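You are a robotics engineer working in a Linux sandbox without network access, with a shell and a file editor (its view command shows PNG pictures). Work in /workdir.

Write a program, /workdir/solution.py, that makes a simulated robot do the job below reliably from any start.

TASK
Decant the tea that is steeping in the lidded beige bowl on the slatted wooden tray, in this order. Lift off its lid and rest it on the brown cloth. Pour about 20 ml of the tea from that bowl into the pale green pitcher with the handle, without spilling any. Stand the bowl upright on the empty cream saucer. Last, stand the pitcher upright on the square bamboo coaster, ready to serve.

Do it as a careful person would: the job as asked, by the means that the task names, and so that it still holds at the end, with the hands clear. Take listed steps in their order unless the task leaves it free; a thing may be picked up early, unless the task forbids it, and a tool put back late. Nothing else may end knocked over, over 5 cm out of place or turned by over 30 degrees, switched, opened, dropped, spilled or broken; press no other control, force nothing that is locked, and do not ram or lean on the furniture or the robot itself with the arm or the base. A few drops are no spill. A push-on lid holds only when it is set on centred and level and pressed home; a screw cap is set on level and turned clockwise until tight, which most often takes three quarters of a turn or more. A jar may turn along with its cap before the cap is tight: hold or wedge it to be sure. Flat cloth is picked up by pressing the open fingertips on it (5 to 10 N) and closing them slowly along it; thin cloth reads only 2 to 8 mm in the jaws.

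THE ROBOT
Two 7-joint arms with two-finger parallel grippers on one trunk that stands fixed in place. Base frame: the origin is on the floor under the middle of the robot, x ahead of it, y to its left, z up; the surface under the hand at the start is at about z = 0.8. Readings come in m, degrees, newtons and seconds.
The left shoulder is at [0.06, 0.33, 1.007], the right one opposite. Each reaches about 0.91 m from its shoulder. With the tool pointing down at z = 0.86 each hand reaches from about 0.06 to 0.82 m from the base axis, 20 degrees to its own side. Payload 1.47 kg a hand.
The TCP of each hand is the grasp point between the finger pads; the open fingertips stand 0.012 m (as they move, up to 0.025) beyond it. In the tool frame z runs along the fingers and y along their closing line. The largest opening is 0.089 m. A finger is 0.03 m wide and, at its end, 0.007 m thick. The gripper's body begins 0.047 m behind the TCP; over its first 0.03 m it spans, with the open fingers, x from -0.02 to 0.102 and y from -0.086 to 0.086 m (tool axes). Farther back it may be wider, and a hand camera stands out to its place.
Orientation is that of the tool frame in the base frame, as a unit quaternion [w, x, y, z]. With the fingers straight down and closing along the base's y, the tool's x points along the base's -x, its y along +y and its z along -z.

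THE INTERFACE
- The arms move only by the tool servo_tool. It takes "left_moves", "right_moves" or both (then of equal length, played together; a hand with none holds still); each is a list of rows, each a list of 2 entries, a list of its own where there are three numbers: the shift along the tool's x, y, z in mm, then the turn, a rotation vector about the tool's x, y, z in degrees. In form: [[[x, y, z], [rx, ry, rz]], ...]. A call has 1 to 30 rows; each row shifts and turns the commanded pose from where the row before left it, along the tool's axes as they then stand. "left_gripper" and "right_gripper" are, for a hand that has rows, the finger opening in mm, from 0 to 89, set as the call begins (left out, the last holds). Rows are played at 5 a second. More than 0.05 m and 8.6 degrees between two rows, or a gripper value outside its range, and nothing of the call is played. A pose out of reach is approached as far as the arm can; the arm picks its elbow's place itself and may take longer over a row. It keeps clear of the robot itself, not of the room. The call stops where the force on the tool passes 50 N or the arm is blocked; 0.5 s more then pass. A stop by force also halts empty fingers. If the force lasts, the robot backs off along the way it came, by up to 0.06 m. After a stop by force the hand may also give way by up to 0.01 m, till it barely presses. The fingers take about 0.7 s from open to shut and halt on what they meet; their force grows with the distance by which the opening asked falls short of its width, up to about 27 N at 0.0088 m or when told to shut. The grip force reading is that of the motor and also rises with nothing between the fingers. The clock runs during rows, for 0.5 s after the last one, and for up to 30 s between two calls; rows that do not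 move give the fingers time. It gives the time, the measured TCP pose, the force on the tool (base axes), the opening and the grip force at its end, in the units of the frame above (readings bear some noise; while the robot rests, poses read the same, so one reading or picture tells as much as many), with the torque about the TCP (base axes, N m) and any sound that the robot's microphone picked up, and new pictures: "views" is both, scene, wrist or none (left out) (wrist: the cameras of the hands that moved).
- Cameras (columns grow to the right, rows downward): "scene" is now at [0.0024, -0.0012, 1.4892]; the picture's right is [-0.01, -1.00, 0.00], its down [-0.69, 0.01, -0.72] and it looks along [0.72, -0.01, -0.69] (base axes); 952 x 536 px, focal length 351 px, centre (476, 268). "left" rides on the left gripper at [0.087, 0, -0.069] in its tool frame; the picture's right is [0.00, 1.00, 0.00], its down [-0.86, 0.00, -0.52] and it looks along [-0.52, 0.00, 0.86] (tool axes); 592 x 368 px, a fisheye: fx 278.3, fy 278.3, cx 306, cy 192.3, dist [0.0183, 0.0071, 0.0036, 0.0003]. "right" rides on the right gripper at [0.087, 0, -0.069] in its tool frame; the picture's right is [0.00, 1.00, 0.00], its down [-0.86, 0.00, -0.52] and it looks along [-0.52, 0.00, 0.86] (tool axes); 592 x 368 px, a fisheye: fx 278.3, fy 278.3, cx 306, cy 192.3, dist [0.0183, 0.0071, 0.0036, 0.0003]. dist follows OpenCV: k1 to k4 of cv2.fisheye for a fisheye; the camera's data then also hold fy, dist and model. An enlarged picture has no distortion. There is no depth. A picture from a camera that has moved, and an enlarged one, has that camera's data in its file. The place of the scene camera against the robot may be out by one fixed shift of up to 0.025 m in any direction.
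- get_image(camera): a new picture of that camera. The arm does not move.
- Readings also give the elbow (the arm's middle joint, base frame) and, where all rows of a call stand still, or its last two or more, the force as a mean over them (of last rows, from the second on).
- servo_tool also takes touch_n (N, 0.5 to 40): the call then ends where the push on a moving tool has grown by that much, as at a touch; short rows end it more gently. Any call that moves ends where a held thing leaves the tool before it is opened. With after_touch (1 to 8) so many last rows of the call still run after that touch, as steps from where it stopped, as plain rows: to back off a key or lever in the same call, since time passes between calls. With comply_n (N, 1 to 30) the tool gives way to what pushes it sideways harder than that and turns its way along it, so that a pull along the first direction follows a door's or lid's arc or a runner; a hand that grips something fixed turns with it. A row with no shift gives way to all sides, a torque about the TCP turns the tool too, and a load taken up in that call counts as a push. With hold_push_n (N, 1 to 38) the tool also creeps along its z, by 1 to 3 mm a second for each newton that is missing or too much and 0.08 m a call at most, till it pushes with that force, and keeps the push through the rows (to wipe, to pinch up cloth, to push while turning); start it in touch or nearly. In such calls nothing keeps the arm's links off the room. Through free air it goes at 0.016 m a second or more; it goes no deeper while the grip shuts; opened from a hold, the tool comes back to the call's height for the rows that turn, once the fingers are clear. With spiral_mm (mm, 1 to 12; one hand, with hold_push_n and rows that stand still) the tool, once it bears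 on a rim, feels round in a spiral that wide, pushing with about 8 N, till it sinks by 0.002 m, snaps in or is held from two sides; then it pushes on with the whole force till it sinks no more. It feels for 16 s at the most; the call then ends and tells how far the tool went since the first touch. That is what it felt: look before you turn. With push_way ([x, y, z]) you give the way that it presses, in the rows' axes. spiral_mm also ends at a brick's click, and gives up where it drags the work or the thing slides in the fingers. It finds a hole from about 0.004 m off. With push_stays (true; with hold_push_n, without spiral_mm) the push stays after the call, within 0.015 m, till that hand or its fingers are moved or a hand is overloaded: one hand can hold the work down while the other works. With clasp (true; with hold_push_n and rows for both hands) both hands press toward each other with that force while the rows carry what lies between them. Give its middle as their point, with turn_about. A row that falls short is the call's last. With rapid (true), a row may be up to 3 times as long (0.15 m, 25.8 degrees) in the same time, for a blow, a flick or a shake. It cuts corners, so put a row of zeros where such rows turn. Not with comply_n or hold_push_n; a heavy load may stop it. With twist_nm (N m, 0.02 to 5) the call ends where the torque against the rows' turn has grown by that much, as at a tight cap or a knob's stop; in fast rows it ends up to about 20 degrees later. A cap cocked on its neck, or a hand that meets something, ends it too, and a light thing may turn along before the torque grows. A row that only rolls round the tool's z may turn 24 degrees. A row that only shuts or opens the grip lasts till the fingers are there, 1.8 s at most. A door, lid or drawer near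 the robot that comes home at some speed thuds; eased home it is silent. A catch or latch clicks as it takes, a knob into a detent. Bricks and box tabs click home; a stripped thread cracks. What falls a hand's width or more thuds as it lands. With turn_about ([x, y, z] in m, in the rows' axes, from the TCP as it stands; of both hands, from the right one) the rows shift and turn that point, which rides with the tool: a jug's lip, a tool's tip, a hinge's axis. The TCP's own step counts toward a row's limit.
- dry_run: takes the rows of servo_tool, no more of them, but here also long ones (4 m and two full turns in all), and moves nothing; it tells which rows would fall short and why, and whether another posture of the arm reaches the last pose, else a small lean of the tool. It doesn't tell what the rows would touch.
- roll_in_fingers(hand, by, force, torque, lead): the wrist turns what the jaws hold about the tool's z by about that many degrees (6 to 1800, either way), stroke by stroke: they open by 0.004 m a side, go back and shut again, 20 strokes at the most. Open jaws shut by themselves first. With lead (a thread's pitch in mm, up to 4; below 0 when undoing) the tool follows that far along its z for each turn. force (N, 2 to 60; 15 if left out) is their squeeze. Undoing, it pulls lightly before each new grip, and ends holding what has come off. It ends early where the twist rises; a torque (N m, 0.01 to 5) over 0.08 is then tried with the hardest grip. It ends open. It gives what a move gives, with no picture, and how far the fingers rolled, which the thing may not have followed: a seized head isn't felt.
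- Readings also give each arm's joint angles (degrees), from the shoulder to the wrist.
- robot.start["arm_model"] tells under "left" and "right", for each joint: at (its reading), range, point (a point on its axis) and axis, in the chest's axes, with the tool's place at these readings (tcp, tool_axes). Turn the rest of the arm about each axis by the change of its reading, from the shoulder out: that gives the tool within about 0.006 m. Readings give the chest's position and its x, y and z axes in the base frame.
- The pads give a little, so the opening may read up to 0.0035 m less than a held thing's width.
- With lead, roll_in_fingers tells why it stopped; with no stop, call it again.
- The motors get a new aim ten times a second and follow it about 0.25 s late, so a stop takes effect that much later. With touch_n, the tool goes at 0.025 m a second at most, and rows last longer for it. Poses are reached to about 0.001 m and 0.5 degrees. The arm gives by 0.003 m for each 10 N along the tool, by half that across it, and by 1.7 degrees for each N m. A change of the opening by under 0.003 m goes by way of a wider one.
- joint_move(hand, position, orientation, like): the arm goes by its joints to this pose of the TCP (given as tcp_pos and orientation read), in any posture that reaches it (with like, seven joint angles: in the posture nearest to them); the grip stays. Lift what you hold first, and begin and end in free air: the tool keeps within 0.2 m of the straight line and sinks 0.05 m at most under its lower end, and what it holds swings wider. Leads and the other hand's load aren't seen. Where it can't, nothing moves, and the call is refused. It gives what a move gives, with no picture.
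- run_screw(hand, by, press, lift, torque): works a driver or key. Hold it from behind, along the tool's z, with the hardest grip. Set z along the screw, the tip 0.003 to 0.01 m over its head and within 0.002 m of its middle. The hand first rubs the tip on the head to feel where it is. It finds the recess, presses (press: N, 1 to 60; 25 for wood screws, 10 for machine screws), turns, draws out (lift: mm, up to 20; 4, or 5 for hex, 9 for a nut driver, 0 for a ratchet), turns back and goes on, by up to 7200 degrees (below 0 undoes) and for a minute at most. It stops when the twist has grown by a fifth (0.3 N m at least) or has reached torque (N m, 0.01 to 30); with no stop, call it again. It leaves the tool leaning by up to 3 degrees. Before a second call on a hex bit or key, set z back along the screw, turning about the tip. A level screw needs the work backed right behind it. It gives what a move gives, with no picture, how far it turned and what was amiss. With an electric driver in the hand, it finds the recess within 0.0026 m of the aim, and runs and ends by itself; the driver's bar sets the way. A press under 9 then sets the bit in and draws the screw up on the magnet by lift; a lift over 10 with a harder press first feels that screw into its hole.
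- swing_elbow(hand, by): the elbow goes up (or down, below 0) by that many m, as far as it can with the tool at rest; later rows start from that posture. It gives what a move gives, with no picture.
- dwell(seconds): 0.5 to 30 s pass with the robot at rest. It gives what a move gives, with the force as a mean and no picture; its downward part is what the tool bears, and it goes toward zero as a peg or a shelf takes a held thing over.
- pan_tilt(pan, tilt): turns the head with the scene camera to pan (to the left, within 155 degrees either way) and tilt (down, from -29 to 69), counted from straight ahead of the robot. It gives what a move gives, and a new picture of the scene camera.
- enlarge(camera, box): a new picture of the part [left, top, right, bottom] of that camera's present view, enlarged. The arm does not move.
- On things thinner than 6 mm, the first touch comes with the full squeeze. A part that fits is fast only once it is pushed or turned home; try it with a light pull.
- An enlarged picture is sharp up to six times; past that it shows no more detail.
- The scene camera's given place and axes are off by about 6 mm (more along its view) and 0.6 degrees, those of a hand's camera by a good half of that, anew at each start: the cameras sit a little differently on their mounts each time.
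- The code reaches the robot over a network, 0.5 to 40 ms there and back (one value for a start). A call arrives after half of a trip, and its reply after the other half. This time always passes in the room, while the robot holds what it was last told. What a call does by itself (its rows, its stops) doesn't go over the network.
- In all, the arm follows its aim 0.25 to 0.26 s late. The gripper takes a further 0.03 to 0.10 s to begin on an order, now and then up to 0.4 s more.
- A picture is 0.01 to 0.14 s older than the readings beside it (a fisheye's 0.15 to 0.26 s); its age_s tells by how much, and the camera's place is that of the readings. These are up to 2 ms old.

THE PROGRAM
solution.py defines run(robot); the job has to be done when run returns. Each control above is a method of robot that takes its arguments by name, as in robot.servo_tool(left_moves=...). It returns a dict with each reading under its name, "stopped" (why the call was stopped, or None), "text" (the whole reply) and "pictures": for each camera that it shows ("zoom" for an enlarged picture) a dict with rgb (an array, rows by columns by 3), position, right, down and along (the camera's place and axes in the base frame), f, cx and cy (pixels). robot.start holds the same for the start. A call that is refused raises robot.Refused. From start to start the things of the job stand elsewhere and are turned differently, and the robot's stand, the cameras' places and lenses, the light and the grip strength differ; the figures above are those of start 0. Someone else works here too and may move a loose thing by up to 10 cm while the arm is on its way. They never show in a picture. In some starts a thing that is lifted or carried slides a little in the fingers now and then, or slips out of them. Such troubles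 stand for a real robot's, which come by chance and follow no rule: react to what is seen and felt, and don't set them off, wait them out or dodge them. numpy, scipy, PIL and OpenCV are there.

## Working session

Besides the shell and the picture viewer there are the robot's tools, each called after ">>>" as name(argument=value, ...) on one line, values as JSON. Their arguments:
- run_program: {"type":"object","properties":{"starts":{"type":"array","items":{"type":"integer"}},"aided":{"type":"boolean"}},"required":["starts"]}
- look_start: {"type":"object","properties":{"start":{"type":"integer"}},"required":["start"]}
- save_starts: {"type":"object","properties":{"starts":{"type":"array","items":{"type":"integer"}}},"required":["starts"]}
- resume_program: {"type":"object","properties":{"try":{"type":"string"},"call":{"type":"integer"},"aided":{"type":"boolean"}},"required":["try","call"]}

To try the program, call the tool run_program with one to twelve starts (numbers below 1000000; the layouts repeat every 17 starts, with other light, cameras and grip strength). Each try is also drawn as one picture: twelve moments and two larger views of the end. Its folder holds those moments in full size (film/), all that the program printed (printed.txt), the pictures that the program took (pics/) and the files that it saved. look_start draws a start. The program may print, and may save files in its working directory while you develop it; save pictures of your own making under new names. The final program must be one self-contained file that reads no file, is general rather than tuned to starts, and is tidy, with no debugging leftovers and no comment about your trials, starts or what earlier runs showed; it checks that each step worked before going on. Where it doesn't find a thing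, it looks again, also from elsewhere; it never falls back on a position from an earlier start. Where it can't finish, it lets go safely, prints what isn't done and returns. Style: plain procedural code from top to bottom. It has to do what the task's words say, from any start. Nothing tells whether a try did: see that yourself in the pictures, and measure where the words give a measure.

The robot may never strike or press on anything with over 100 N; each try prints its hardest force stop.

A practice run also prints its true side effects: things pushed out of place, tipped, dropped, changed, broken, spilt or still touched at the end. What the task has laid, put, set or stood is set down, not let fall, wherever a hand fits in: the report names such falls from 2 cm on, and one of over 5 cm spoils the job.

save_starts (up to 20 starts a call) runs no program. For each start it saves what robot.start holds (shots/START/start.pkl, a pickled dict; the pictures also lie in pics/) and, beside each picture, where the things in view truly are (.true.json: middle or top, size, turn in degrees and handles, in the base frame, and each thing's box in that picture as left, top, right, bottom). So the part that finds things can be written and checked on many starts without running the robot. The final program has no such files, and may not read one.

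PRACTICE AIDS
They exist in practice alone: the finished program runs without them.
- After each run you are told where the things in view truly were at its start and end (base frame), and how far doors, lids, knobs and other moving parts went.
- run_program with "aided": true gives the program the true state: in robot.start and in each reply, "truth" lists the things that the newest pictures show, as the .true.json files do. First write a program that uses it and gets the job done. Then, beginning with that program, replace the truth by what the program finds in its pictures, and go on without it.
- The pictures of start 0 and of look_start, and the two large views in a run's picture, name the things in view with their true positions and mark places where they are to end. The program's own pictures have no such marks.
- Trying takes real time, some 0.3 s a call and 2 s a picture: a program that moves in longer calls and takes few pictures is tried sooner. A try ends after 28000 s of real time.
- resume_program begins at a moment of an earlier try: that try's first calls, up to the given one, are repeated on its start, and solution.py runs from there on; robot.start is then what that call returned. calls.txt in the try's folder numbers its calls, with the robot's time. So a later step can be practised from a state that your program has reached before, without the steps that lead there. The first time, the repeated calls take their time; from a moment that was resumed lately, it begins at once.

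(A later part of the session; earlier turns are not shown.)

>>> run_program(starts=[60,61,62,63,69], aided=true)

```text
start 60: the program ran to its end; ended at 224 s after 122 calls; force stops 0; side effects: none; picture: runs/044_start60/film.png
truly, at the start (base frame, m): gaiwan lid middle [0.724, -0.226, 0.909], turned -90.0 degrees; tea cloth middle [0.613, 0.232, 0.803]; gaiwan bowl middle [0.724, -0.226, 0.878], turned -90.0 degrees; tea pitcher middle [0.424, -0.274, 0.837], turned 88.0 degrees; gaiwan saucer middle [0.806, -0.202, 0.857], turned -90.0 degrees; bamboo coaster middle [0.421, -0.574, 0.804], turned -130.0 degrees; tea cup middle [0.66, -0.055, 0.866], turned -90.0 degrees; first tassel lock tip middle [0.585, -0.211, 0.841], turned to 1.1 degrees (shut -80.0, open 80.0); third tassel lock tip middle [0.586, -0.226, 0.842], turned to 0.1 degrees (shut -80.0, open 80.0); second tassel lock tip middle [0.587, -0.219, 0.843], turned to 0.1 degrees (shut -80.0, open 80.0); fourth tassel lock tip middle [0.589, -0.233, 0.842], turned to 0.0 degrees (shut -80.0, open 80.0); fifth tassel lock tip middle [0.588, -0.241, 0.84], turned to 0.0 degrees (shut -80.0, open 80.0)
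truly, at the end (base frame, m): gaiwan lid middle [0.613, 0.235, 0.816], turned -54.0 degrees; tea cloth middle [0.613, 0.232, 0.803]; gaiwan bowl middle [0.805, -0.202, 0.882], turned -102.0 degrees; tea pitcher middle [0.428, -0.56, 0.841], turned 67.0 degrees; gaiwan saucer middle [0.805, -0.202, 0.857], turned -89.0 degrees; bamboo coaster middle [0.421, -0.574, 0.804], turned -130.0 degrees; fifth tassel lock middle [0.618, -0.241, 0.857], turned to -0.3 degrees (shut -80.0, open 80.0); fourth tassel lock middle [0.618, -0.237, 0.858], turned to -0.3 degrees (shut -80.0, open 80.0); third tassel lock middle [0.618, -0.232, 0.858], turned to -0.3 degrees (shut -80.0, open 80.0); tea scale tare button middle [0.552, 0.465, 0.819], slid to -0.0 (shut 0.0, open 0.002); second tassel lock middle [0.619, -0.227, 0.858], turned to -0.3 degrees (shut -80.0, open 80.0); fifth tassel lock tip middle [0.588, -0.241, 0.841], turned to -0.0 degrees (shut -80.0, open 80.0); fourth tassel lock tip middle [0.588, -0.233, 0.842], turned to -0.0 degrees (shut -80.0, open 80.0); first tassel lock middle [0.619, -0.223, 0.857], turned to -0.3 degrees (shut -80.0, open 80.0); third tassel lock tip middle [0.586, -0.226, 0.842], turned to 0.2 degrees (shut -80.0, open 80.0); tassel middle [0.645, -0.239, 0.858], turned to 0.2 degrees (shut -70.0, open 70.0)
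truly, parts that move: first tassel lock tip turns from -80 (shut) to 80 (open) degrees: 1.1 at the start, 1.1 to 1.3 on the way, 1.3 at the end; third tassel lock tip turns from -80 (shut) to 80 (open) degrees: 0.1 at the start, 0.1 to 0.2 on the way, 0.2 at the end; second tassel lock tip turns from -80 (shut) to 80 (open) degrees: 0.1 at the start, 0.1 to 0.2 on the way, 0.2 at the end; fourth tassel lock tip turns from -80 (shut) to 80 (open) degrees: 0 at the start, 0 to 0 on the way, -0 at the end; fifth tassel lock tip turns from -80 (shut) to 80 (open) degrees: 0 at the start, 0 to 0 on the way, -0 at the end; tea scale tare button slides from 0 (shut) to 2 (open) mm: -0 at the start, -0 to -0 on the way, -0 at the end; second tassel lock turns from -80 (shut) to 80 (open) degrees: -0.1 at the start, -0.3 to -0.1 on the way, -0.3 at the end; first tassel lock turns from -80 (shut) to 80 (open) degrees: -0.1 at the start, -0.3 to -0.1 on the way, -0.3 at the end
151 Poured 19 ml.
224 The tea is decanted and ready to serve.

start 61: the program ran to its end; ended at 195 s after 105 calls; force stops 0; side effects: none; picture: runs/044_start61/film.png
truly, at the start (base frame, m): gaiwan lid middle [0.674, -0.227, 0.909], turned -90.0 degrees; tea cloth middle [0.563, 0.232, 0.803]; gaiwan bowl middle [0.674, -0.227, 0.878], turned -90.0 degrees; tea pitcher middle [0.392, 0.028, 0.837], turned -98.0 degrees; gaiwan saucer middle [0.756, -0.203, 0.857], turned -90.0 degrees; bamboo coaster middle [0.472, -0.278, 0.804], turned 43.0 degrees; third tassel lock tip middle [0.536, -0.226, 0.842], turned to 0.1 degrees (shut -80.0, open 80.0); fourth tassel lock tip middle [0.538, -0.234, 0.842], turned to 0.0 degrees (shut -80.0, open 80.0); fifth tassel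 lock tip middle [0.538, -0.241, 0.84], turned to 0.0 degrees (shut -80.0, open 80.0); second tassel lock tip middle [0.537, -0.219, 0.843], turned to 0.1 degrees (shut -80.0, open 80.0); fourth tassel lock middle [0.568, -0.237, 0.858], turned to -0.1 degrees (shut -80.0, open 80.0); first tassel lock tip middle [0.535, -0.211, 0.841], turned to 1.1 degrees (shut -80.0, open 80.0); third tassel lock middle [0.568, -0.232, 0.858], turned to -0.1 degrees (shut -80.0, open 80.0); fifth tassel lock middle [0.568, -0.241, 0.857], turned to -0.1 degrees (shut -80.0, open 80.0); second tassel lock middle [0.569, -0.228, 0.858], turned to -0.1 degrees (shut -80.0, open 80.0); first tassel lock middle [0.569, -0.223, 0.857], turned to -0.1 degrees (shut -80.0, open 80.0)
truly, at the end (base frame, m): gaiwan lid middle [0.563, 0.233, 0.816], turned -51.0 degrees; tea cloth middle [0.563, 0.232, 0.803]; gaiwan bowl middle [0.757, -0.205, 0.882], turned -101.0 degrees; tea pitcher middle [0.472, -0.294, 0.841], turned -83.0 degrees; gaiwan saucer middle [0.756, -0.203, 0.857], turned -90.0 degrees; bamboo coaster middle [0.472, -0.278, 0.804], turned 43.0 degrees; fifth tassel lock middle [0.568, -0.241, 0.857], turned to -0.5 degrees (shut -80.0, open 80.0); fourth tassel lock middle [0.568, -0.237, 0.858], turned to -0.5 degrees (shut -80.0, open 80.0); third tassel lock middle [0.568, -0.232, 0.858], turned to -0.5 degrees (shut -80.0, open 80.0); second tassel lock middle [0.569, -0.228, 0.858], turned to -0.5 degrees (shut -80.0, open 80.0); tassel middle [0.595, -0.239, 0.858], turned to 0.3 degrees (shut -70.0, open 70.0); first tassel lock middle [0.569, -0.223, 0.857], turned to -0.4 degrees (shut -80.0, open 80.0); fifth tassel lock tip middle [0.538, -0.241, 0.841],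 turned to -0.0 degrees (shut -80.0, open 80.0); fourth tassel lock tip middle [0.538, -0.234, 0.842], turned to -0.0 degrees (shut -80.0, open 80.0); tea scale tare button middle [0.502, 0.465, 0.819], slid to -0.0 (shut 0.0, open 0.002); third tassel lock tip middle [0.536, -0.226, 0.842], turned to 0.3 degrees (shut -80.0, open 80.0)
truly, parts that move: third tassel lock tip turns from -80 (shut) to 80 (open) degrees: 0.1 at the start, 0.1 to 0.3 on the way, 0.3 at the end; fourth tassel lock tip turns from -80 (shut) to 80 (open) degrees: 0 at the start, 0 to 0 on the way, -0 at the end; fifth tassel lock tip turns from -80 (shut) to 80 (open) degrees: 0 at the start, 0 to 0 on the way, -0 at the end; second tassel lock tip turns from -80 (shut) to 80 (open) degrees: 0.1 at the start, 0.1 to 0.2 on the way, 0.2 at the end; fourth tassel lock turns from -80 (shut) to 80 (open) degrees: -0.1 at the start, -0.5 to -0.1 on the way, -0.5 at the end; first tassel lock tip turns from -80 (shut) to 80 (open) degrees: 1.1 at the start, 1.1 to 1.4 on the way, 1.4 at the end; third tassel lock turns from -80 (shut) to 80 (open) degrees: -0.1 at the start, -0.5 to -0.1 on the way, -0.5 at the end; fifth tassel lock turns from -80 (shut) to 80 (open) degrees: -0.1 at the start, -0.5 to -0.1 on the way, -0.5 at the end
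122 Poured 20 ml.
195 The tea is decanted and ready to serve.

start 62: the program ran to its end; ended at 137 s after 84 calls; force stops 0; side effects: none; picture: runs/044_start62/film.png
truly, at the start (base frame, m): gaiwan lid middle [0.674, -0.177, 0.909], turned -90.0 degrees; tea cloth middle [0.563, 0.282, 0.803]; gaiwan bowl middle [0.674, -0.177, 0.878], turned -90.0 degrees; tea pitcher middle [0.444, -0.098, 0.837], turned 175.0 degrees; gaiwan saucer middle [0.756, -0.153, 0.857], turned -90.0 degrees; bamboo coaster middle [0.326, -0.238, 0.804], turned 73.0 degrees; fifth tassel lock tip middle [0.538, -0.191, 0.84], turned to 0.0 degrees (shut -80.0, open 80.0); fourth tassel lock tip middle [0.538, -0.184, 0.842], turned to 0.0 degrees (shut -80.0, open 80.0); third tassel lock tip middle [0.536, -0.176, 0.842], turned to 0.1 degrees (shut -80.0, open 80.0); fifth tassel lock middle [0.568, -0.191, 0.857], turned to -0.1 degrees (shut -80.0, open 80.0); fourth tassel lock middle [0.568, -0.187, 0.858], turned to -0.1 degrees (shut -80.0, open 80.0); second tassel lock tip middle [0.537, -0.169, 0.843], turned to 0.1 degrees (shut -80.0, open 80.0); third tassel lock middle [0.568, -0.182, 0.858], turned to -0.1 degrees (shut -80.0, open 80.0); first tassel lock tip middle [0.535, -0.161, 0.841], turned to 1.1 degrees (shut -80.0, open 80.0); first tassel lock middle [0.569, -0.173, 0.857], turned to -0.1 degrees (shut -80.0, open 80.0); tassel middle [0.595, -0.189, 0.858], turned to 0.0 degrees (shut -70.0, open 70.0)
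truly, at the end (base frame, m): gaiwan lid middle [0.622, -0.047, 0.894], turned -79.0 degrees; tea cloth middle [0.563, 0.282, 0.803]; gaiwan bowl middle [0.674, -0.177, 0.878], turned -90.0 degrees; tea pitcher middle [0.444, -0.098, 0.837], turned 175.0 degrees; gaiwan saucer middle [0.756, -0.153, 0.857], turned -90.0 degrees; bamboo coaster middle [0.326, -0.238, 0.804], turned 73.0 degrees; fifth tassel lock middle [0.568, -0.191, 0.857], turned to -0.7 degrees (shut -80.0, open 80.0); fourth tassel lock middle [0.568, -0.187, 0.858], turned to -0.7 degrees (shut -80.0, open 80.0); third tassel lock middle [0.568, -0.182, 0.858], turned to -0.7 degrees (shut -80.0, open 80.0); tea scale tare button middle [0.502, 0.515, 0.819], slid to -0.0 (shut 0.0, open 0.002); second tassel lock middle [0.569, -0.178, 0.858], turned to -0.7 degrees (shut -80.0, open 80.0); tassel middle [0.595, -0.189, 0.858], turned to 0.4 degrees (shut -70.0, open 70.0); first tassel lock middle [0.569, -0.173, 0.857], turned to -0.7 degrees (shut -80.0, open 80.0); fifth tassel lock tip middle [0.538, -0.191, 0.841], turned to -0.0 degrees (shut -80.0, open 80.0); fourth tassel lock tip middle [0.538, -0.184, 0.842], turned to -0.1 degrees (shut -80.0, open 80.0); tea spoon middle [0.56, 0.43, 0.807], turned -4.0 degrees
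truly, parts that move: fifth tassel lock tip turns from -80 (shut) to 80 (open) degrees: 0 at the start, 0 to 0 on the way, -0 at the end; fourth tassel lock tip turns from -80 (shut) to 80 (open) degrees: 0 at the start, -0.1 to 0 on the way, -0.1 at the end; third tassel lock tip turns from -80 (shut) to 80 (open) degrees: 0.1 at the start, 0.1 to 0.3 on the way, 0.3 at the end; fifth tassel lock turns from -80 (shut) to 80 (open) degrees: -0.1 at the start, -0.7 to -0.1 on the way, -0.7 at the end; fourth tassel lock turns from -80 (shut) to 80 (open) degrees: -0.1 at the start, -0.7 to -0.1 on the way, -0.7 at the end; second tassel lock tip turns from -80 (shut) to 80 (open) degrees: 0.1 at the start, 0.1 to 0.3 on the way, 0.3 at the end; third tassel lock turns from -80 (shut) to 80 (open) degrees: -0.1 at the start, -0.7 to -0.1 on the way, -0.7 at the end; first tassel lock tip turns from -80 (shut) to 80 (open) degrees: 1.1 at the start, 1.1 to 1.5 on the way, 1.5 at the end
40 STOP rest_lid/sight stopped in row 11 (right hand): the held thing left the tool; the commanded pose is now the measured one
40 SLID lid [-15.0, 0.0, 27.0] [-54.0, 75.0, 65.0] 0
40 rest_lid: the lid is not in the fingers
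59 rest_lid: the fingers met something on their way to the lid
76 rest_lid: the fingers met something on their way to the lid
93 rest_lid: the fingers met something on their way to the lid
110 rest_lid: the fingers met something on their way to the lid
128 rest_lid: the fingers met something on their way to the lid
137 Not done: lid on the cloth, tea in the pitcher, bowl on the saucer, pitcher on the coaster.

start 63: the program ran to its end; ended at 197 s after 103 calls; force stops 0; side effects: none; picture: runs/044_start63/film.png
truly, at the start (base frame, m): gaiwan lid middle [0.674, -0.226, 0.909], turned -90.0 degrees; tea cloth middle [0.563, 0.232, 0.803]; gaiwan bowl middle [0.674, -0.226, 0.878], turned -90.0 degrees; tea pitcher middle [0.315, 0.162, 0.837], turned -42.0 degrees; gaiwan saucer middle [0.756, -0.202, 0.857], turned -90.0 degrees; bamboo coaster middle [0.441, -0.324, 0.804], turned 161.0 degrees; third tassel lock tip middle [0.536, -0.226, 0.842], turned to 0.1 degrees (shut -80.0, open 80.0); second tassel lock tip middle [0.537, -0.219, 0.843], turned to 0.1 degrees (shut -80.0, open 80.0); first tassel lock tip middle [0.535, -0.211, 0.841], turned to 1.1 degrees (shut -80.0, open 80.0); fourth tassel lock tip middle [0.539, -0.233, 0.842], turned to 0.0 degrees (shut -80.0, open 80.0); fifth tassel lock tip middle [0.538, -0.241, 0.84], turned to 0.0 degrees (shut -80.0, open 80.0); third tassel lock middle [0.568, -0.232, 0.858], turned to -0.1 degrees (shut -80.0, open 80.0); second tassel lock middle [0.569, -0.227, 0.858], turned to -0.1 degrees (shut -80.0, open 80.0); fifth tassel lock middle [0.568, -0.241, 0.857], turned to -0.1 degrees (shut -80.0, open 80.0); first tassel lock middle [0.569, -0.223, 0.857],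 turned to -0.1 degrees (shut -80.0, open 80.0); tea cup middle [0.61, -0.055, 0.866], turned -90.0 degrees
truly, at the end (base frame, m): gaiwan lid middle [0.565, 0.235, 0.816], turned -51.0 degrees; tea cloth middle [0.563, 0.232, 0.803]; gaiwan bowl middle [0.757, -0.202, 0.882], turned -102.0 degrees; tea pitcher middle [0.443, -0.339, 0.841], turned -83.0 degrees; gaiwan saucer middle [0.756, -0.202, 0.857], turned -89.0 degrees; bamboo coaster middle [0.441, -0.324, 0.804], turned 161.0 degrees; fifth tassel lock middle [0.568, -0.241, 0.857], turned to -0.4 degrees (shut -80.0, open 80.0); fourth tassel lock middle [0.568, -0.237, 0.858], turned to -0.4 degrees (shut -80.0, open 80.0); third tassel lock middle [0.568, -0.232, 0.858], turned to -0.4 degrees (shut -80.0, open 80.0); second tassel lock middle [0.569, -0.227, 0.858], turned to -0.4 degrees (shut -80.0, open 80.0); tassel middle [0.595, -0.239, 0.858], turned to 0.2 degrees (shut -70.0, open 70.0); first tassel lock middle [0.569, -0.223, 0.857], turned to -0.3 degrees (shut -80.0, open 80.0); fifth tassel lock tip middle [0.538, -0.241, 0.841], turned to -0.0 degrees (shut -80.0, open 80.0); fourth tassel lock tip middle [0.538, -0.233, 0.842], turned to -0.0 degrees (shut -80.0, open 80.0); tea scale tare button middle [0.502, 0.465, 0.819], slid to -0.0 (shut 0.0, open 0.002); third tassel lock tip middle [0.536, -0.226, 0.842], turned to 0.3 degrees (shut -80.0, open 80.0)
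truly, parts that move: third tassel lock tip turns from -80 (shut) to 80 (open) degrees: 0.1 at the start, 0.1 to 0.3 on the way, 0.3 at the end; second tassel lock tip turns from -80 (shut) to 80 (open) degrees: 0.1 at the start, 0.1 to 0.2 on the way, 0.2 at the end; first tassel lock tip turns from -80 (shut) to 80 (open) degrees: 1.1 at the start, 1.1 to 1.4 on the way, 1.4 at the end; fourth tassel lock tip turns from -80 (shut) to 80 (open) degrees: 0 at the start, 0 to 0 on the way, -0 at the end; fifth tassel lock tip turns from -80 (shut) to 80 (open) degrees: 0 at the start, 0 to 0 on the way, -0 at the end; third tassel lock turns from -80 (shut) to 80 (open) degrees: -0.1 at the start, -0.4 to -0.1 on the way, -0.4 at the end; second tassel lock turns from -80 (shut) to 80 (open) degrees: -0.1 at the start, -0.4 to -0.1 on the way, -0.4 at the end; fifth tassel lock turns from -80 (shut) to 80 (open) degrees: -0.1 at the start, -0.4 to -0.1 on the way, -0.4 at the end
121 Poured 20 ml.
174 SLID pitcher [-12.0, 2.0, -2.0] [-13.0, 3.0, 1.0] 5
197 The tea is decanted and ready to serve.

start 69: the program ran to its end; ended at 196 s after 103 calls; force stops 0; side effects: none; picture: runs/044_start69/film.png
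truly, at the start (base frame, m): gaiwan lid middle [0.674, -0.177, 0.909], turned -90.0 degrees; tea cloth middle [0.563, 0.282, 0.803]; gaiwan bowl middle [0.674, -0.177, 0.878], turned -90.0 degrees; tea pitcher middle [0.406, 0.113, 0.837], turned 78.0 degrees; gaiwan saucer middle [0.768, -0.155, 0.857], turned -11.0 degrees; bamboo coaster middle [0.235, -0.218, 0.804], turned 5.0 degrees; third tassel lock tip middle [0.536, -0.176, 0.842], turned to 0.1 degrees (shut -80.0, open 80.0); second tassel lock tip middle [0.537, -0.169, 0.843], turned to 0.1 degrees (shut -80.0, open 80.0); first tassel lock tip middle [0.535, -0.161, 0.841], turned to 1.1 degrees (shut -80.0, open 80.0); fourth tassel lock tip middle [0.538, -0.184, 0.842], turned to 0.0 degrees (shut -80.0, open 80.0); fifth tassel lock tip middle [0.538, -0.191, 0.84], turned to 0.0 degrees (shut -80.0, open 80.0); third tassel lock middle [0.568, -0.182, 0.858], turned to -0.1 degrees (shut -80.0, open 80.0); fourth tassel lock middle [0.568, -0.187, 0.858], turned to -0.1 degrees (shut -80.0, open 80.0); fifth tassel lock middle [0.568, -0.191, 0.857], turned to -0.1 degrees (shut -80.0, open 80.0); second tassel lock middle [0.569, -0.178, 0.858], turned to -0.1 degrees (shut -80.0, open 80.0); first tassel lock middle [0.569, -0.173, 0.857], turned to -0.1 degrees (shut -80.0, open 80.0)
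truly, at the end (base frame, m): gaiwan lid middle [0.562, 0.283, 0.816], turned -52.0 degrees; tea cloth middle [0.563, 0.282, 0.803]; gaiwan bowl middle [0.77, -0.155, 0.882], turned -99.0 degrees; tea pitcher middle [0.228, -0.205, 0.841], turned 124.0 degrees; gaiwan saucer middle [0.768, -0.155, 0.857], turned -11.0 degrees; bamboo coaster middle [0.235, -0.218, 0.804], turned 5.0 degrees; fifth tassel lock middle [0.568, -0.191, 0.857], turned to -0.3 degrees (shut -80.0, open 80.0); fourth tassel lock middle [0.568, -0.187, 0.858], turned to -0.4 degrees (shut -80.0, open 80.0); third tassel lock middle [0.568, -0.182, 0.858], turned to -0.3 degrees (shut -80.0, open 80.0); tea scale tare button middle [0.502, 0.515, 0.819], slid to -0.0 (shut 0.0, open 0.002); second tassel lock middle [0.569, -0.178, 0.858], turned to -0.3 degrees (shut -80.0, open 80.0); tassel middle [0.595, -0.189, 0.858], turned to 0.2 degrees (shut -70.0, open 70.0); first tassel lock middle [0.569, -0.173, 0.857], turned to -0.3 degrees (shut -80.0, open 80.0); fifth tassel lock tip middle [0.538, -0.191, 0.841], turned to -0.0 degrees (shut -80.0, open 80.0); fourth tassel lock tip middle [0.538, -0.184, 0.842], turned to -0.0 degrees (shut -80.0, open 80.0); tea spoon middle [0.56, 0.43, 0.807], turned -4.0 degrees
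truly, parts that move: third tassel lock tip turns from -80 (shut) to 80 (open) degrees: 0.1 at the start, 0.1 to 0.2 on the way, 0.2 at the end; second tassel lock tip turns from -80 (shut) to 80 (open) degrees: 0.1 at the start, 0.1 to 0.2 on the way, 0.2 at the end; first tassel lock tip turns from -80 (shut) to 80 (open) degrees: 1.1 at the start, 1.1 to 1.4 on the way, 1.4 at the end; fourth tassel lock tip turns from -80 (shut) to 80 (open) degrees: 0 at the start, 0 to 0 on the way, -0 at the end; fifth tassel lock tip turns from -80 (shut) to 80 (open) degrees: 0 at the start, 0 to 0 on the way, -0 at the end; third tassel lock turns from -80 (shut) to 80 (open) degrees: -0.1 at the start, -0.3 to -0.1 on the way, -0.3 at the end; fourth tassel lock turns from -80 (shut) to 80 (open) degrees: -0.1 at the start, -0.4 to -0.1 on the way, -0.4 at the end; fifth tassel lock turns from -80 (shut) to 80 (open) degrees: -0.1 at the start, -0.3 to -0.1 on the way, -0.3 at the end
121 Poured 23 ml.
196 The tea is decanted and ready to serve.
```

```bash
cd /workdir; ls; ls dev; cp -r src dev/src_044; wc -l src/*; cat dev/build.sh
```

```text
dev
pics
runs
shots
solution.py
src
start0
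aided1.py
aided2.py
build.sh
cal0.npy
clear.py
col.py
ev.py
exp1.py
exp10.py
exp11.py
exp2.py
exp3.py
exp4.py
exp5.py
exp6.py
exp7.py
exp8.py
exp9.py
gate.py
geo.py
iksim.py
kin.py
lay.py
lg.sh
lib0.py
lib1.py
m.png
m2.png
mock.py
mock_all.txt
mock_m.txt
mont.py
pk.py
pours.py
prog.py
pt.py
pv.py
reach.py
reg.py
sheet0.png
sheet12.png
sheet6.png
src_021
src_022
src_035
src_039
stat.py
sub.py
t1.py
t10.py
t11.py
t12.py
t13.py
t14.py
t15.py
t16.py
t17.py
t18.py
t19.py
t2.py
t20.py
t21.py
t22.py
t3.py
t4.py
t5.py
t6.py
t7.py
t8.py
t9.py
table.py
vol.py
wid.py
wid2.py
wrap.py
   64 src/a_head.py
   54 src/b_geom.py
  234 src/c_pics.py
  345 src/d_arm.py
  258 src/e_steps.py
  955 total
#!/bin/bash
cd /workdir; cat src/a_head.py src/b_geom.py src/c_pics.py src/d_arm.py src/e_steps.py > dev/prog.py
if [ "$1" = log ]; then sed 's/^    if scores.max() < least_score:/    _D["score"] = scores.max()\n&/' dev/prog.py | cat - dev/wrap.py > solution.py; elif [ "$1" = final ]; then cp dev/prog.py solution.py; fi
```

```bash
cd /workdir; cat src/a_head.py src/b_geom.py
```

```text
"""Decant tea: lid onto the cloth, 20 ml into the pitcher, bowl onto the saucer, pitcher onto the coaster.

Lengths are in metres, angles in degrees, volumes in ml; places are in the base frame.
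"""
from collections import namedtuple

import cv2
import numpy as np
from scipy.optimize import least_squares
from scipy.spatial.transform import Rotation

UP = np.array([0.0, 0.0, 1.0])
SHOULDER = {"left": np.array([0.06, 0.33]), "right": np.array([0.06, -0.33])}
INWARD = {"left": -1, "right": 1}  # sign of a turn toward the robot's middle
CAMERA_PLACE = np.array([0.087, 0.0, -0.069])  # hand camera, in the tool frame
CAMERA_VIEW = np.array([-0.52, 0.0, 0.854])
COUNTER, TRAY = 0.800, 0.850  # heights of the two work surfaces

# Ranges of hue, saturation and lightness, all taken against the grey of the counter.
COLOURS = {
    "grey": ((-181, 181), (-1.0, 0.16), (-0.8, 0.7)),
    "beige": ((8, 30), (0.27, 1.0), (-1.0, 0.6)),
    "wall": ((0, 45), (0.27, 2.0), (-2.5, 0.6)),
    "cream": ((3, 32), (0.11, 0.42), (0.2, 1.3)),
    "brown": ((10, 36), (0.16, 0.30), (-0.5, 0.35)),
    "green": ((-60, -4), (0.10, 0.7), (-1.0, 1.1)),
    "bamboo": ((18, 42), (0.28, 1.2), (-0.7, 0.7)),
    "red": ((42, 80), (0.55, 3.0), (-2.0, 0.5)),
}
# size is a radius or half a side; height is that of the outline over what the thing stands on;
# insets are the distances inside a round outline at which the colour has to show.
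Thing = namedtuple("Thing", "colour outline size height insets least_score")
THINGS = {
    "bowl": Thing("beige", "disc", 0.0460, 0.0555, (0.008,), 0.72),
    "saucer": Thing("cream", "disc", 0.0510, 0.0110, (0.008, 0.018), 0.40),
    "lid": Thing("beige", "disc", 0.0370, 0.0025, (0.008,), 0.40),
    "cup": Thing("green", "disc", 0.0370, 0.0320, (0.005,), 0.50),
    "pitcher": Thing("green", "ring", 0.0360, 0.0730, (0.008,), 0.50),
    "coaster": Thing("bamboo", "square", 0.0425, 0.0070, (), 0.56),
    "cloth": Thing("brown", "square", 0.0820, 0.0040, (), 0.56),
}
# The inside of the bowl: volume of tea, and the depth under the rim and radius of its surface.
TEA_ML = (4, 8, 15, 24, 35, 48, 61)
TEA_DEPTH = (0.0437, 0.0414, 0.0381, 0.0342, 0.0302, 0.0258, 0.0217)
TEA_RADIUS = (0.0215, 0.0237, 0.0260, 0.0279, 0.0297, 0.0313, 0.0326)
# Openings of the fingers in mm: on the way in, asked on shutting, on a good hold, least with the thing
# between them, on letting go. squeeze is how far they are asked to shut past the thing that they carry.
Grip = namedtuple("Grip", "before shutting holding least after squeeze")
GRIPS = {
    "lid": Grip(42, 10, 20.5, 14, 45, 10),
    "bowl": Grip(89, 70.6, 71.0, 0, 85, 0),  # it hangs by its flaring wall; a squeeze would shoot it out like a pip
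    "pitcher": Grip(89, 68, 78.5, 70, 89, 10),
}

WANTED_ML = 20.0
POUR_TILT, POUR_LEFT_ML, POUR_ML_PER_DEGREE = 51.7, 15.0, 1.55  # what stays in the tipped bowl
BOWL_HEIGHT, BOWL_RADIUS = THINGS["bowl"].height, THINGS["bowl"].size
BOWL_SUNK_MM = 76.5  # widest opening in which the bowl is left to hang once it has sunk
LID_SEAT = 0.0075  # the lid's edge, under the bowl's rim
PITCHER_HOLD = 0.035  # height of the TCP over the pitcher's foot, with the pads on its belly
PITCHER_NECK_HOLD, PITCHER_NECK_MM = 0.065, 76.5  # the same once it has slid down, and the opening that tells so
WELL = 0.004  # floor of the saucer and of the coaster, over what they stand on
CARRY = TRAY + 0.087  # height of a load's foot that clears the cups and the pitcher
OVER_COUNTER, OVER_COASTER = COUNTER + 0.015, COUNTER + 0.045  # the same for the pitcher, which is carried low


# ---------------------------------------------------------------- geometry

def way(heading):
    return np.array([np.cos(np.radians(heading)), np.sin(np.radians(heading)), 0.0])


def tool_axes(heading, pitch, roll=0.0):
    """Tool frame whose fingers point along heading, pitch below level, with the camera on top or rolled right."""
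    c, s = np.cos(np.radians(pitch)), np.sin(np.radians(pitch))
    x, z = s * way(heading) + c * UP, c * way(heading) - s * UP
    return np.column_stack([x, np.cross(z, x), z]) @ Rotation.from_euler("z", roll, degrees=True).as_matrix()


def view_pose(target, heading, pitch, distance):
    """Tool pose from which the hand's camera looks straight at target."""
    axes = tool_axes(heading, pitch)
    return target - axes @ (CAMERA_PLACE + distance * CAMERA_VIEW), axes


def roll_for(load, tilt):
    """Roll of the hand that tips its load to the right till it leans by tilt in all."""
    (x, y, z), pitch = load["up"], np.radians(load["pitch"])
    cosine = (np.cos(np.radians(tilt)) + z * np.sin(pitch)) / (np.cos(pitch) * np.hypot(x, y))
    return np.degrees(np.arccos(min(cosine, 1)) - np.arctan2(y, x))


def carrying(load, foot, heading, tilt=0.0):
    """Tool pose that brings the load's foot to the given place."""
    axes = tool_axes(heading, load["pitch"], roll_for(load, tilt) if tilt else 0)
    return foot - axes @ load["foot"], axes


def bearing(hand, place):
    dx, dy = place[:2] - SHOULDER[hand]
    return np.degrees(np.arctan2(dy, dx))


def apart(a, b):
    """Level distance between two places."""
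    return np.linalg.norm(np.asarray(a)[:2] - np.asarray(b)[:2])


def at_height(place, z):
    return np.array([place[0], place[1], z])


def spokes(count, axis=UP):
    """Unit vectors all round an axis."""
    u = np.cross([0.0, 1.0, 0.0], axis)
    u /= np.linalg.norm(u)
    angles = np.linspace(0, 2 * np.pi, count, endpoint=False)[:, None]
    return np.cos(angles) * u + np.sin(angles) * np.cross(axis, u)
```

```bash
cd /workdir; cat src/c_pics.py
```

```text
# ---------------------------------------------------------------- pictures

def prepare(raw, carrier):
    """A picture as the finders use it. carrier holds the axes of what the camera is mounted on."""
    tone = np.log(cv2.GaussianBlur(raw["rgb"].astype(np.float32), (0, 0), 0.8) + 4)
    pic = {
        "tone": tone, "hidden": np.zeros(tone.shape[:2], np.uint8), "carrier": carrier,
        "position": np.array(raw["position"], float),
        "axes": np.column_stack([raw["right"], raw["down"], raw["along"]]),
        "focal": np.array([raw["f"], raw.get("fy", raw["f"])]),
        "middle": np.array([raw["cx"], raw["cy"]]) - 0.5,
        "dist": raw["dist"] if raw.get("model") == "fisheye" else None,
    }
    if pic["dist"] is not None:
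        rows, columns = np.indices(tone.shape[:2])
        pic["hidden"][np.hypot(columns - raw["cx"], rows - raw["cy"]) > 1.05 * raw["f"]] = 1
    return pic


def remount(pic, error):
    """The picture with its camera shifted and turned by a mounting error, given in the carrier's axes."""
    return dict(pic, position=pic["position"] + pic["carrier"] @ error[:3],
                axes=Rotation.from_rotvec(pic["carrier"] @ error[3:]).as_matrix() @ pic["axes"])


def project(pic, points):
    d = (points - pic["position"]) @ pic["axes"]
    if pic["dist"] is None:
        scale = 1 / np.maximum(d[..., 2], 1e-3)
    else:
        off = np.hypot(d[..., 0], d[..., 1]) + 1e-9
        angle = np.arctan2(off, d[..., 2])
        scale = angle * np.polyval([*pic["dist"][::-1], 1], angle ** 2) / off
    return pic["middle"] + pic["focal"] * d[..., :2] * scale[..., None]


def read_pixels(pic, pixels):
    """Log colours at a 2-D array of pixels, and which of them are in view."""
    pixels = np.clip(pixels, -9, 9999).astype(np.float32)
    tone = cv2.remap(pic["tone"], pixels, None, cv2.INTER_LINEAR, borderMode=cv2.BORDER_REPLICATE)
    hidden = cv2.remap(pic["hidden"], pixels, None, cv2.INTER_NEAREST, borderValue=1)
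    return tone, hidden == 0


def hide(pic, points):
    """Mark what lies behind the hull of these points as not in view."""
    cv2.fillConvexPoly(pic["hidden"], cv2.convexHull(project(pic, points).astype(np.int32)), 1)


def hide_round(pic, name, foot, up):
    radius, height = THINGS[name].size + 0.005, THINGS[name].height
    hide(pic, np.vstack([foot + share * height * up + radius * spokes(24, up) for share in (0.3, 1)]))


def plan_grid(middle, half, step):
    steps = np.arange(-round(half / step), round(half / step) + 1) * step
    x, y = np.meshgrid(steps, steps, indexing="ij")
    return middle + np.stack([x, y, 0 * x], -1)


def counter_grey(pic):
    """Log colour of the bare counter before the robot, the reference for all colours."""
    tone, seen = read_pixels(pic, project(pic, plan_grid(np.array([0.42, 0.0, COUNTER]), 0.2, 0.005)))
    red, green, blue = tone[seen].T
    return np.median(green) + np.array([np.median(red - green), 0, np.median(blue - green)], np.float32)


def exposure(pic):
    """How much lighter than the reference the bare counter shows in this picture."""
    tone, seen = read_pixels(pic, project(pic, plan_grid(np.array([0.45, 0.0, COUNTER]), 0.4, 0.005)))
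    bare = seen & has_colour(tone, "grey")
    return np.median(tone[bare][:, 1]) if bare.sum() > 200 else 0.0


def has_colour(tone, colour):
    red, blue = tone[..., 0] - tone[..., 1], tone[..., 2] - tone[..., 1]
    values = np.degrees(np.arctan2(red, -blue)), np.hypot(red, blue), tone[..., 1]
    return np.all([(low < v) & (v < high) for v, (low, high) in zip(values, COLOURS[colour])], axis=0)


# ---------------------------------------------------------------- finding things in a picture

def tray_outline(pic):
    """Corners of the largest red patch at the tray's height, or None."""
    grid = plan_grid(np.array([0.6, 0.0, TRAY]), 0.6, 0.005)
    tone, seen = read_pixels(pic, project(pic, grid))
    red = cv2.morphologyEx((has_colour(tone, "red") & seen).astype(np.uint8), cv2.MORPH_CLOSE, np.ones((5, 5)))
    count, labels, stats, _ = cv2.connectedComponentsWithStats(red)
    areas = stats[1:, cv2.CC_STAT_AREA] * 0.005 ** 2
    if count < 2 or areas.max() < 0.03:
        return None
    return cv2.convexHull(grid[labels == 1 + areas.argmax()][:, :2].astype(np.float32))[:, 0]


def within(outline, grid):
    step = grid[1, 0, 0] - grid[0, 0, 0]
    corners = np.round((outline - grid[0, 0, :2]) / step)[:, ::-1].astype(np.int32)
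    return cv2.fillConvexPoly(np.zeros(grid.shape[:2], np.uint8), corners, 1) > 0


def round_scores(pic, grid, name, least_seen):
    """For each grid point, how much of a circle about it looks like the thing's rim.

    A disc ends in an edge; a ring is paler than what lies on both sides of it.
    """
    colour, outline, radius = THINGS[name][:3]
    step = grid[1, 0, 0] - grid[0, 0, 0]
    tone, seen = read_pixels(pic, project(pic, grid))
    coloured, light = has_colour(tone, colour), tone[..., 2].copy()
    hits, views = np.zeros(seen.shape), np.zeros(seen.shape)
    for spoke in spokes(48):
        def at(image, beyond):
            return np.roll(image, np.round(-(radius + beyond) * spoke[:2] / step).astype(int), (0, 1))
        if outline == "ring":
            strength = np.minimum((at(light, 0) - at(light, 0.005)) / 0.2, (at(light, 0) - at(light, -0.006)) / 0.1)
        else:
            strength = np.abs(at(tone, -step) - at(tone, step)).sum(-1) / 0.5
        in_view = at(seen, 0.004) & at(seen, -max(THINGS[name].insets))
        hits += np.clip(strength, 0, 1) * in_view * np.all([at(coloured, -d) for d in THINGS[name].insets], axis=0)
        views += in_view
    return hits / np.maximum(views, 48 * least_seen)


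def square_scores(pic, grid, name, least_seen):
    """For each grid point, how well a square about it has the thing's colour, with bare counter around it."""
    colour, _, half = THINGS[name][:3]
    step = grid[1, 0, 0] - grid[0, 0, 0]
    tone, seen = read_pixels(pic, project(pic, grid))
    coloured, bare, seen = np.float32([has_colour(tone, colour) & seen, has_colour(tone, "grey") & seen, seen])
    offsets = plan_grid(np.zeros(3), 1.42 * (half + 0.015), step)

    def share(image, area):
        weights = area / area.sum()
        return cv2.filter2D(image, -1, weights) / np.maximum(cv2.filter2D(seen, -1, weights), least_seen)

    scores = []
    for turn in np.arange(0, 90, 7.5):
        extent = np.maximum(abs(offsets @ way(turn)), abs(offsets @ way(turn + 90)))
        scores.append(share(coloured, extent < half) * share(bare, (extent >= half) & (extent < half + 0.015)))
    return np.max(scores, axis=0)


def rim_marks(pic, name, middle, axis, window):
    """Where each spoke crosses the thing's rim, within window of the given circle: (offsets, pixels, normals)."""
    colour, outline, radius = THINGS[name][:3]
    offsets = radius * spokes(96, axis)
    pixels = project(pic, middle + offsets)
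    along = np.roll(pixels, -1, 0) - np.roll(pixels, 1, 0)
    normals = along[:, ::-1] * [-1, 1] / np.linalg.norm(along, axis=1, keepdims=True)
    scale = pic["focal"][0] / np.linalg.norm(middle - pic["position"])
    lines = pixels[:, None] + np.arange(-window * scale - 1, window * scale + 1, 0.25)[:, None] * normals[:, None]
    tone, seen = read_pixels(pic, lines)
    if outline == "ring":
        strength = tone[:, 2:-2, 2]
    else:
        inward = read_pixels(pic, lines[:, 2:-2] - 0.003 * scale * normals[:, None])[0]
        light = np.exp(2.2 * tone)  # undoing the gamma keeps a blurred edge in its place
        strength = np.linalg.norm(light[:, 4:] - light[:, :-4], axis=-1) * (0.2 + has_colour(inward, colour))
    best = np.where(seen[:, 4:] & seen[:, :-4], strength, -np.inf).argmax(1) + 2
    keep = read_pixels(pic, pixels[:, None] + np.array([[-2], [2]]) * normals[:, None])[1].all(1)
    return offsets[keep], lines[np.arange(len(lines)), best][keep], normals[keep]


def misfit(pic, marks, middle, turn=(0, 0, 0)):
    """Pixels by which a circle, turned about its middle, misses its marks."""
    offsets, pixels, normals = marks
    return ((project(pic, middle + offsets @ Rotation.from_rotvec(turn).as_matrix().T) - pixels) * normals).sum(1)


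def solve(residuals, start):
    return least_squares(residuals, start, loss="cauchy", f_scale=0.6, x_scale=0.001)


def fit_level_rim(pic, name, middle, free=np.eye(2, 3)):
    """Middle of a level rim, from a near guess that may be off along the free directions."""
    for window in (0.006, 0.003, 0.0015):
        marks = rim_marks(pic, name, middle, UP, window)
        if len(marks[0]) >= 12:
            middle = middle + solve(lambda x: misfit(pic, marks, middle + x @ free), np.zeros(len(free))).x @ free
    return middle


def fit_free_rim(pic, name, middle, axis):
    """Middle and axis of a rim in any pose, from a near guess, and the share of its marks that fit."""
    for window in (0.016, 0.010, 0.006, 0.003, 0.0015):
        marks = rim_marks(pic, name, middle, axis, window)
        if len(marks[0]) < 30:
            return middle, axis, 0.0
        across = 20 * spokes(4, axis)[:2]
        fit = solve(lambda x: misfit(pic, marks, middle + x[:3], x[3:] @ across), np.zeros(5))
        middle, axis = middle + fit.x[:3], Rotation.from_rotvec(fit.x[3:] @ across).apply(axis)
    return middle, axis, np.mean(abs(fit.fun) < 0.003 * pic["focal"][0])


def find(pic, name, near, reach, tray, shun=()):
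    """Middle of the thing's outline, at near's height and within reach of near, or None."""
    _, outline, size, height, _, least_score = THINGS[name]
    wide = reach > 0.2
    grid = plan_grid(near, reach + 1.5 * size, 0.004 if wide else 0.002)
    scores = (square_scores if outline == "square" else round_scores)(pic, grid, name, 0.9 if wide else 0.33)
    scores *= np.linalg.norm(grid - near, axis=-1) <= reach
    scores *= within(tray, grid) == (near[2] - height > (COUNTER + TRAY) / 2)
    for place in shun:
        scores *= np.linalg.norm((grid - place)[..., :2], axis=-1) > size
    best = grid[np.unravel_index(scores.argmax(), scores.shape)]
    if scores.max() < least_score:
        return None
    return best if outline == "square" else fit_level_rim(pic, name, best)


def handle_heading(pic, rim):
    """Direction in which the pitcher's handle stands out, seen from straight above, or None."""
    headings = np.arange(0, 360, 2.0)
    points = rim - 0.015 * UP + np.array([[r * way(h) for r in np.arange(0.050, 0.066, 0.001)] for h in headings])
    tone, seen = read_pixels(pic, project(pic, points))
    green = (has_colour(tone, "green") & seen).mean(1)
    green = np.mean([np.roll(green, k) for k in range(-3, 4)], axis=0)
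    return headings[green.argmax()] if green.max() > 0.15 else None


def tea_volume(pic, rim, axis):
    """Tea in the level bowl: the volume whose surface ends where the wall turns dark, or None."""
    volumes = np.arange(TEA_ML[0], TEA_ML[-1], 0.25)
    middles = rim - np.interp(volumes, TEA_ML, TEA_DEPTH)[:, None, None] * axis
    radii = np.interp(volumes, TEA_ML, TEA_RADIUS)[:, None, None]
    contrast = np.zeros(len(volumes))
    for shift in plan_grid(np.zeros(3), 0.0015, 0.0005).reshape(-1, 3):
        inside, outside = (read_pixels(pic, project(pic, middles + shift + (radii + side) * spokes(60)))[0]
                           for side in (-0.0003, 0.0003))
        step = np.clip(outside[..., 1] - inside[..., 1], 0, 0.2) * has_colour(outside, "wall")
        contrast = np.maximum(contrast, step.mean(1))
    return volumes[contrast.argmax()] if contrast.max() > 0.05 else None
```

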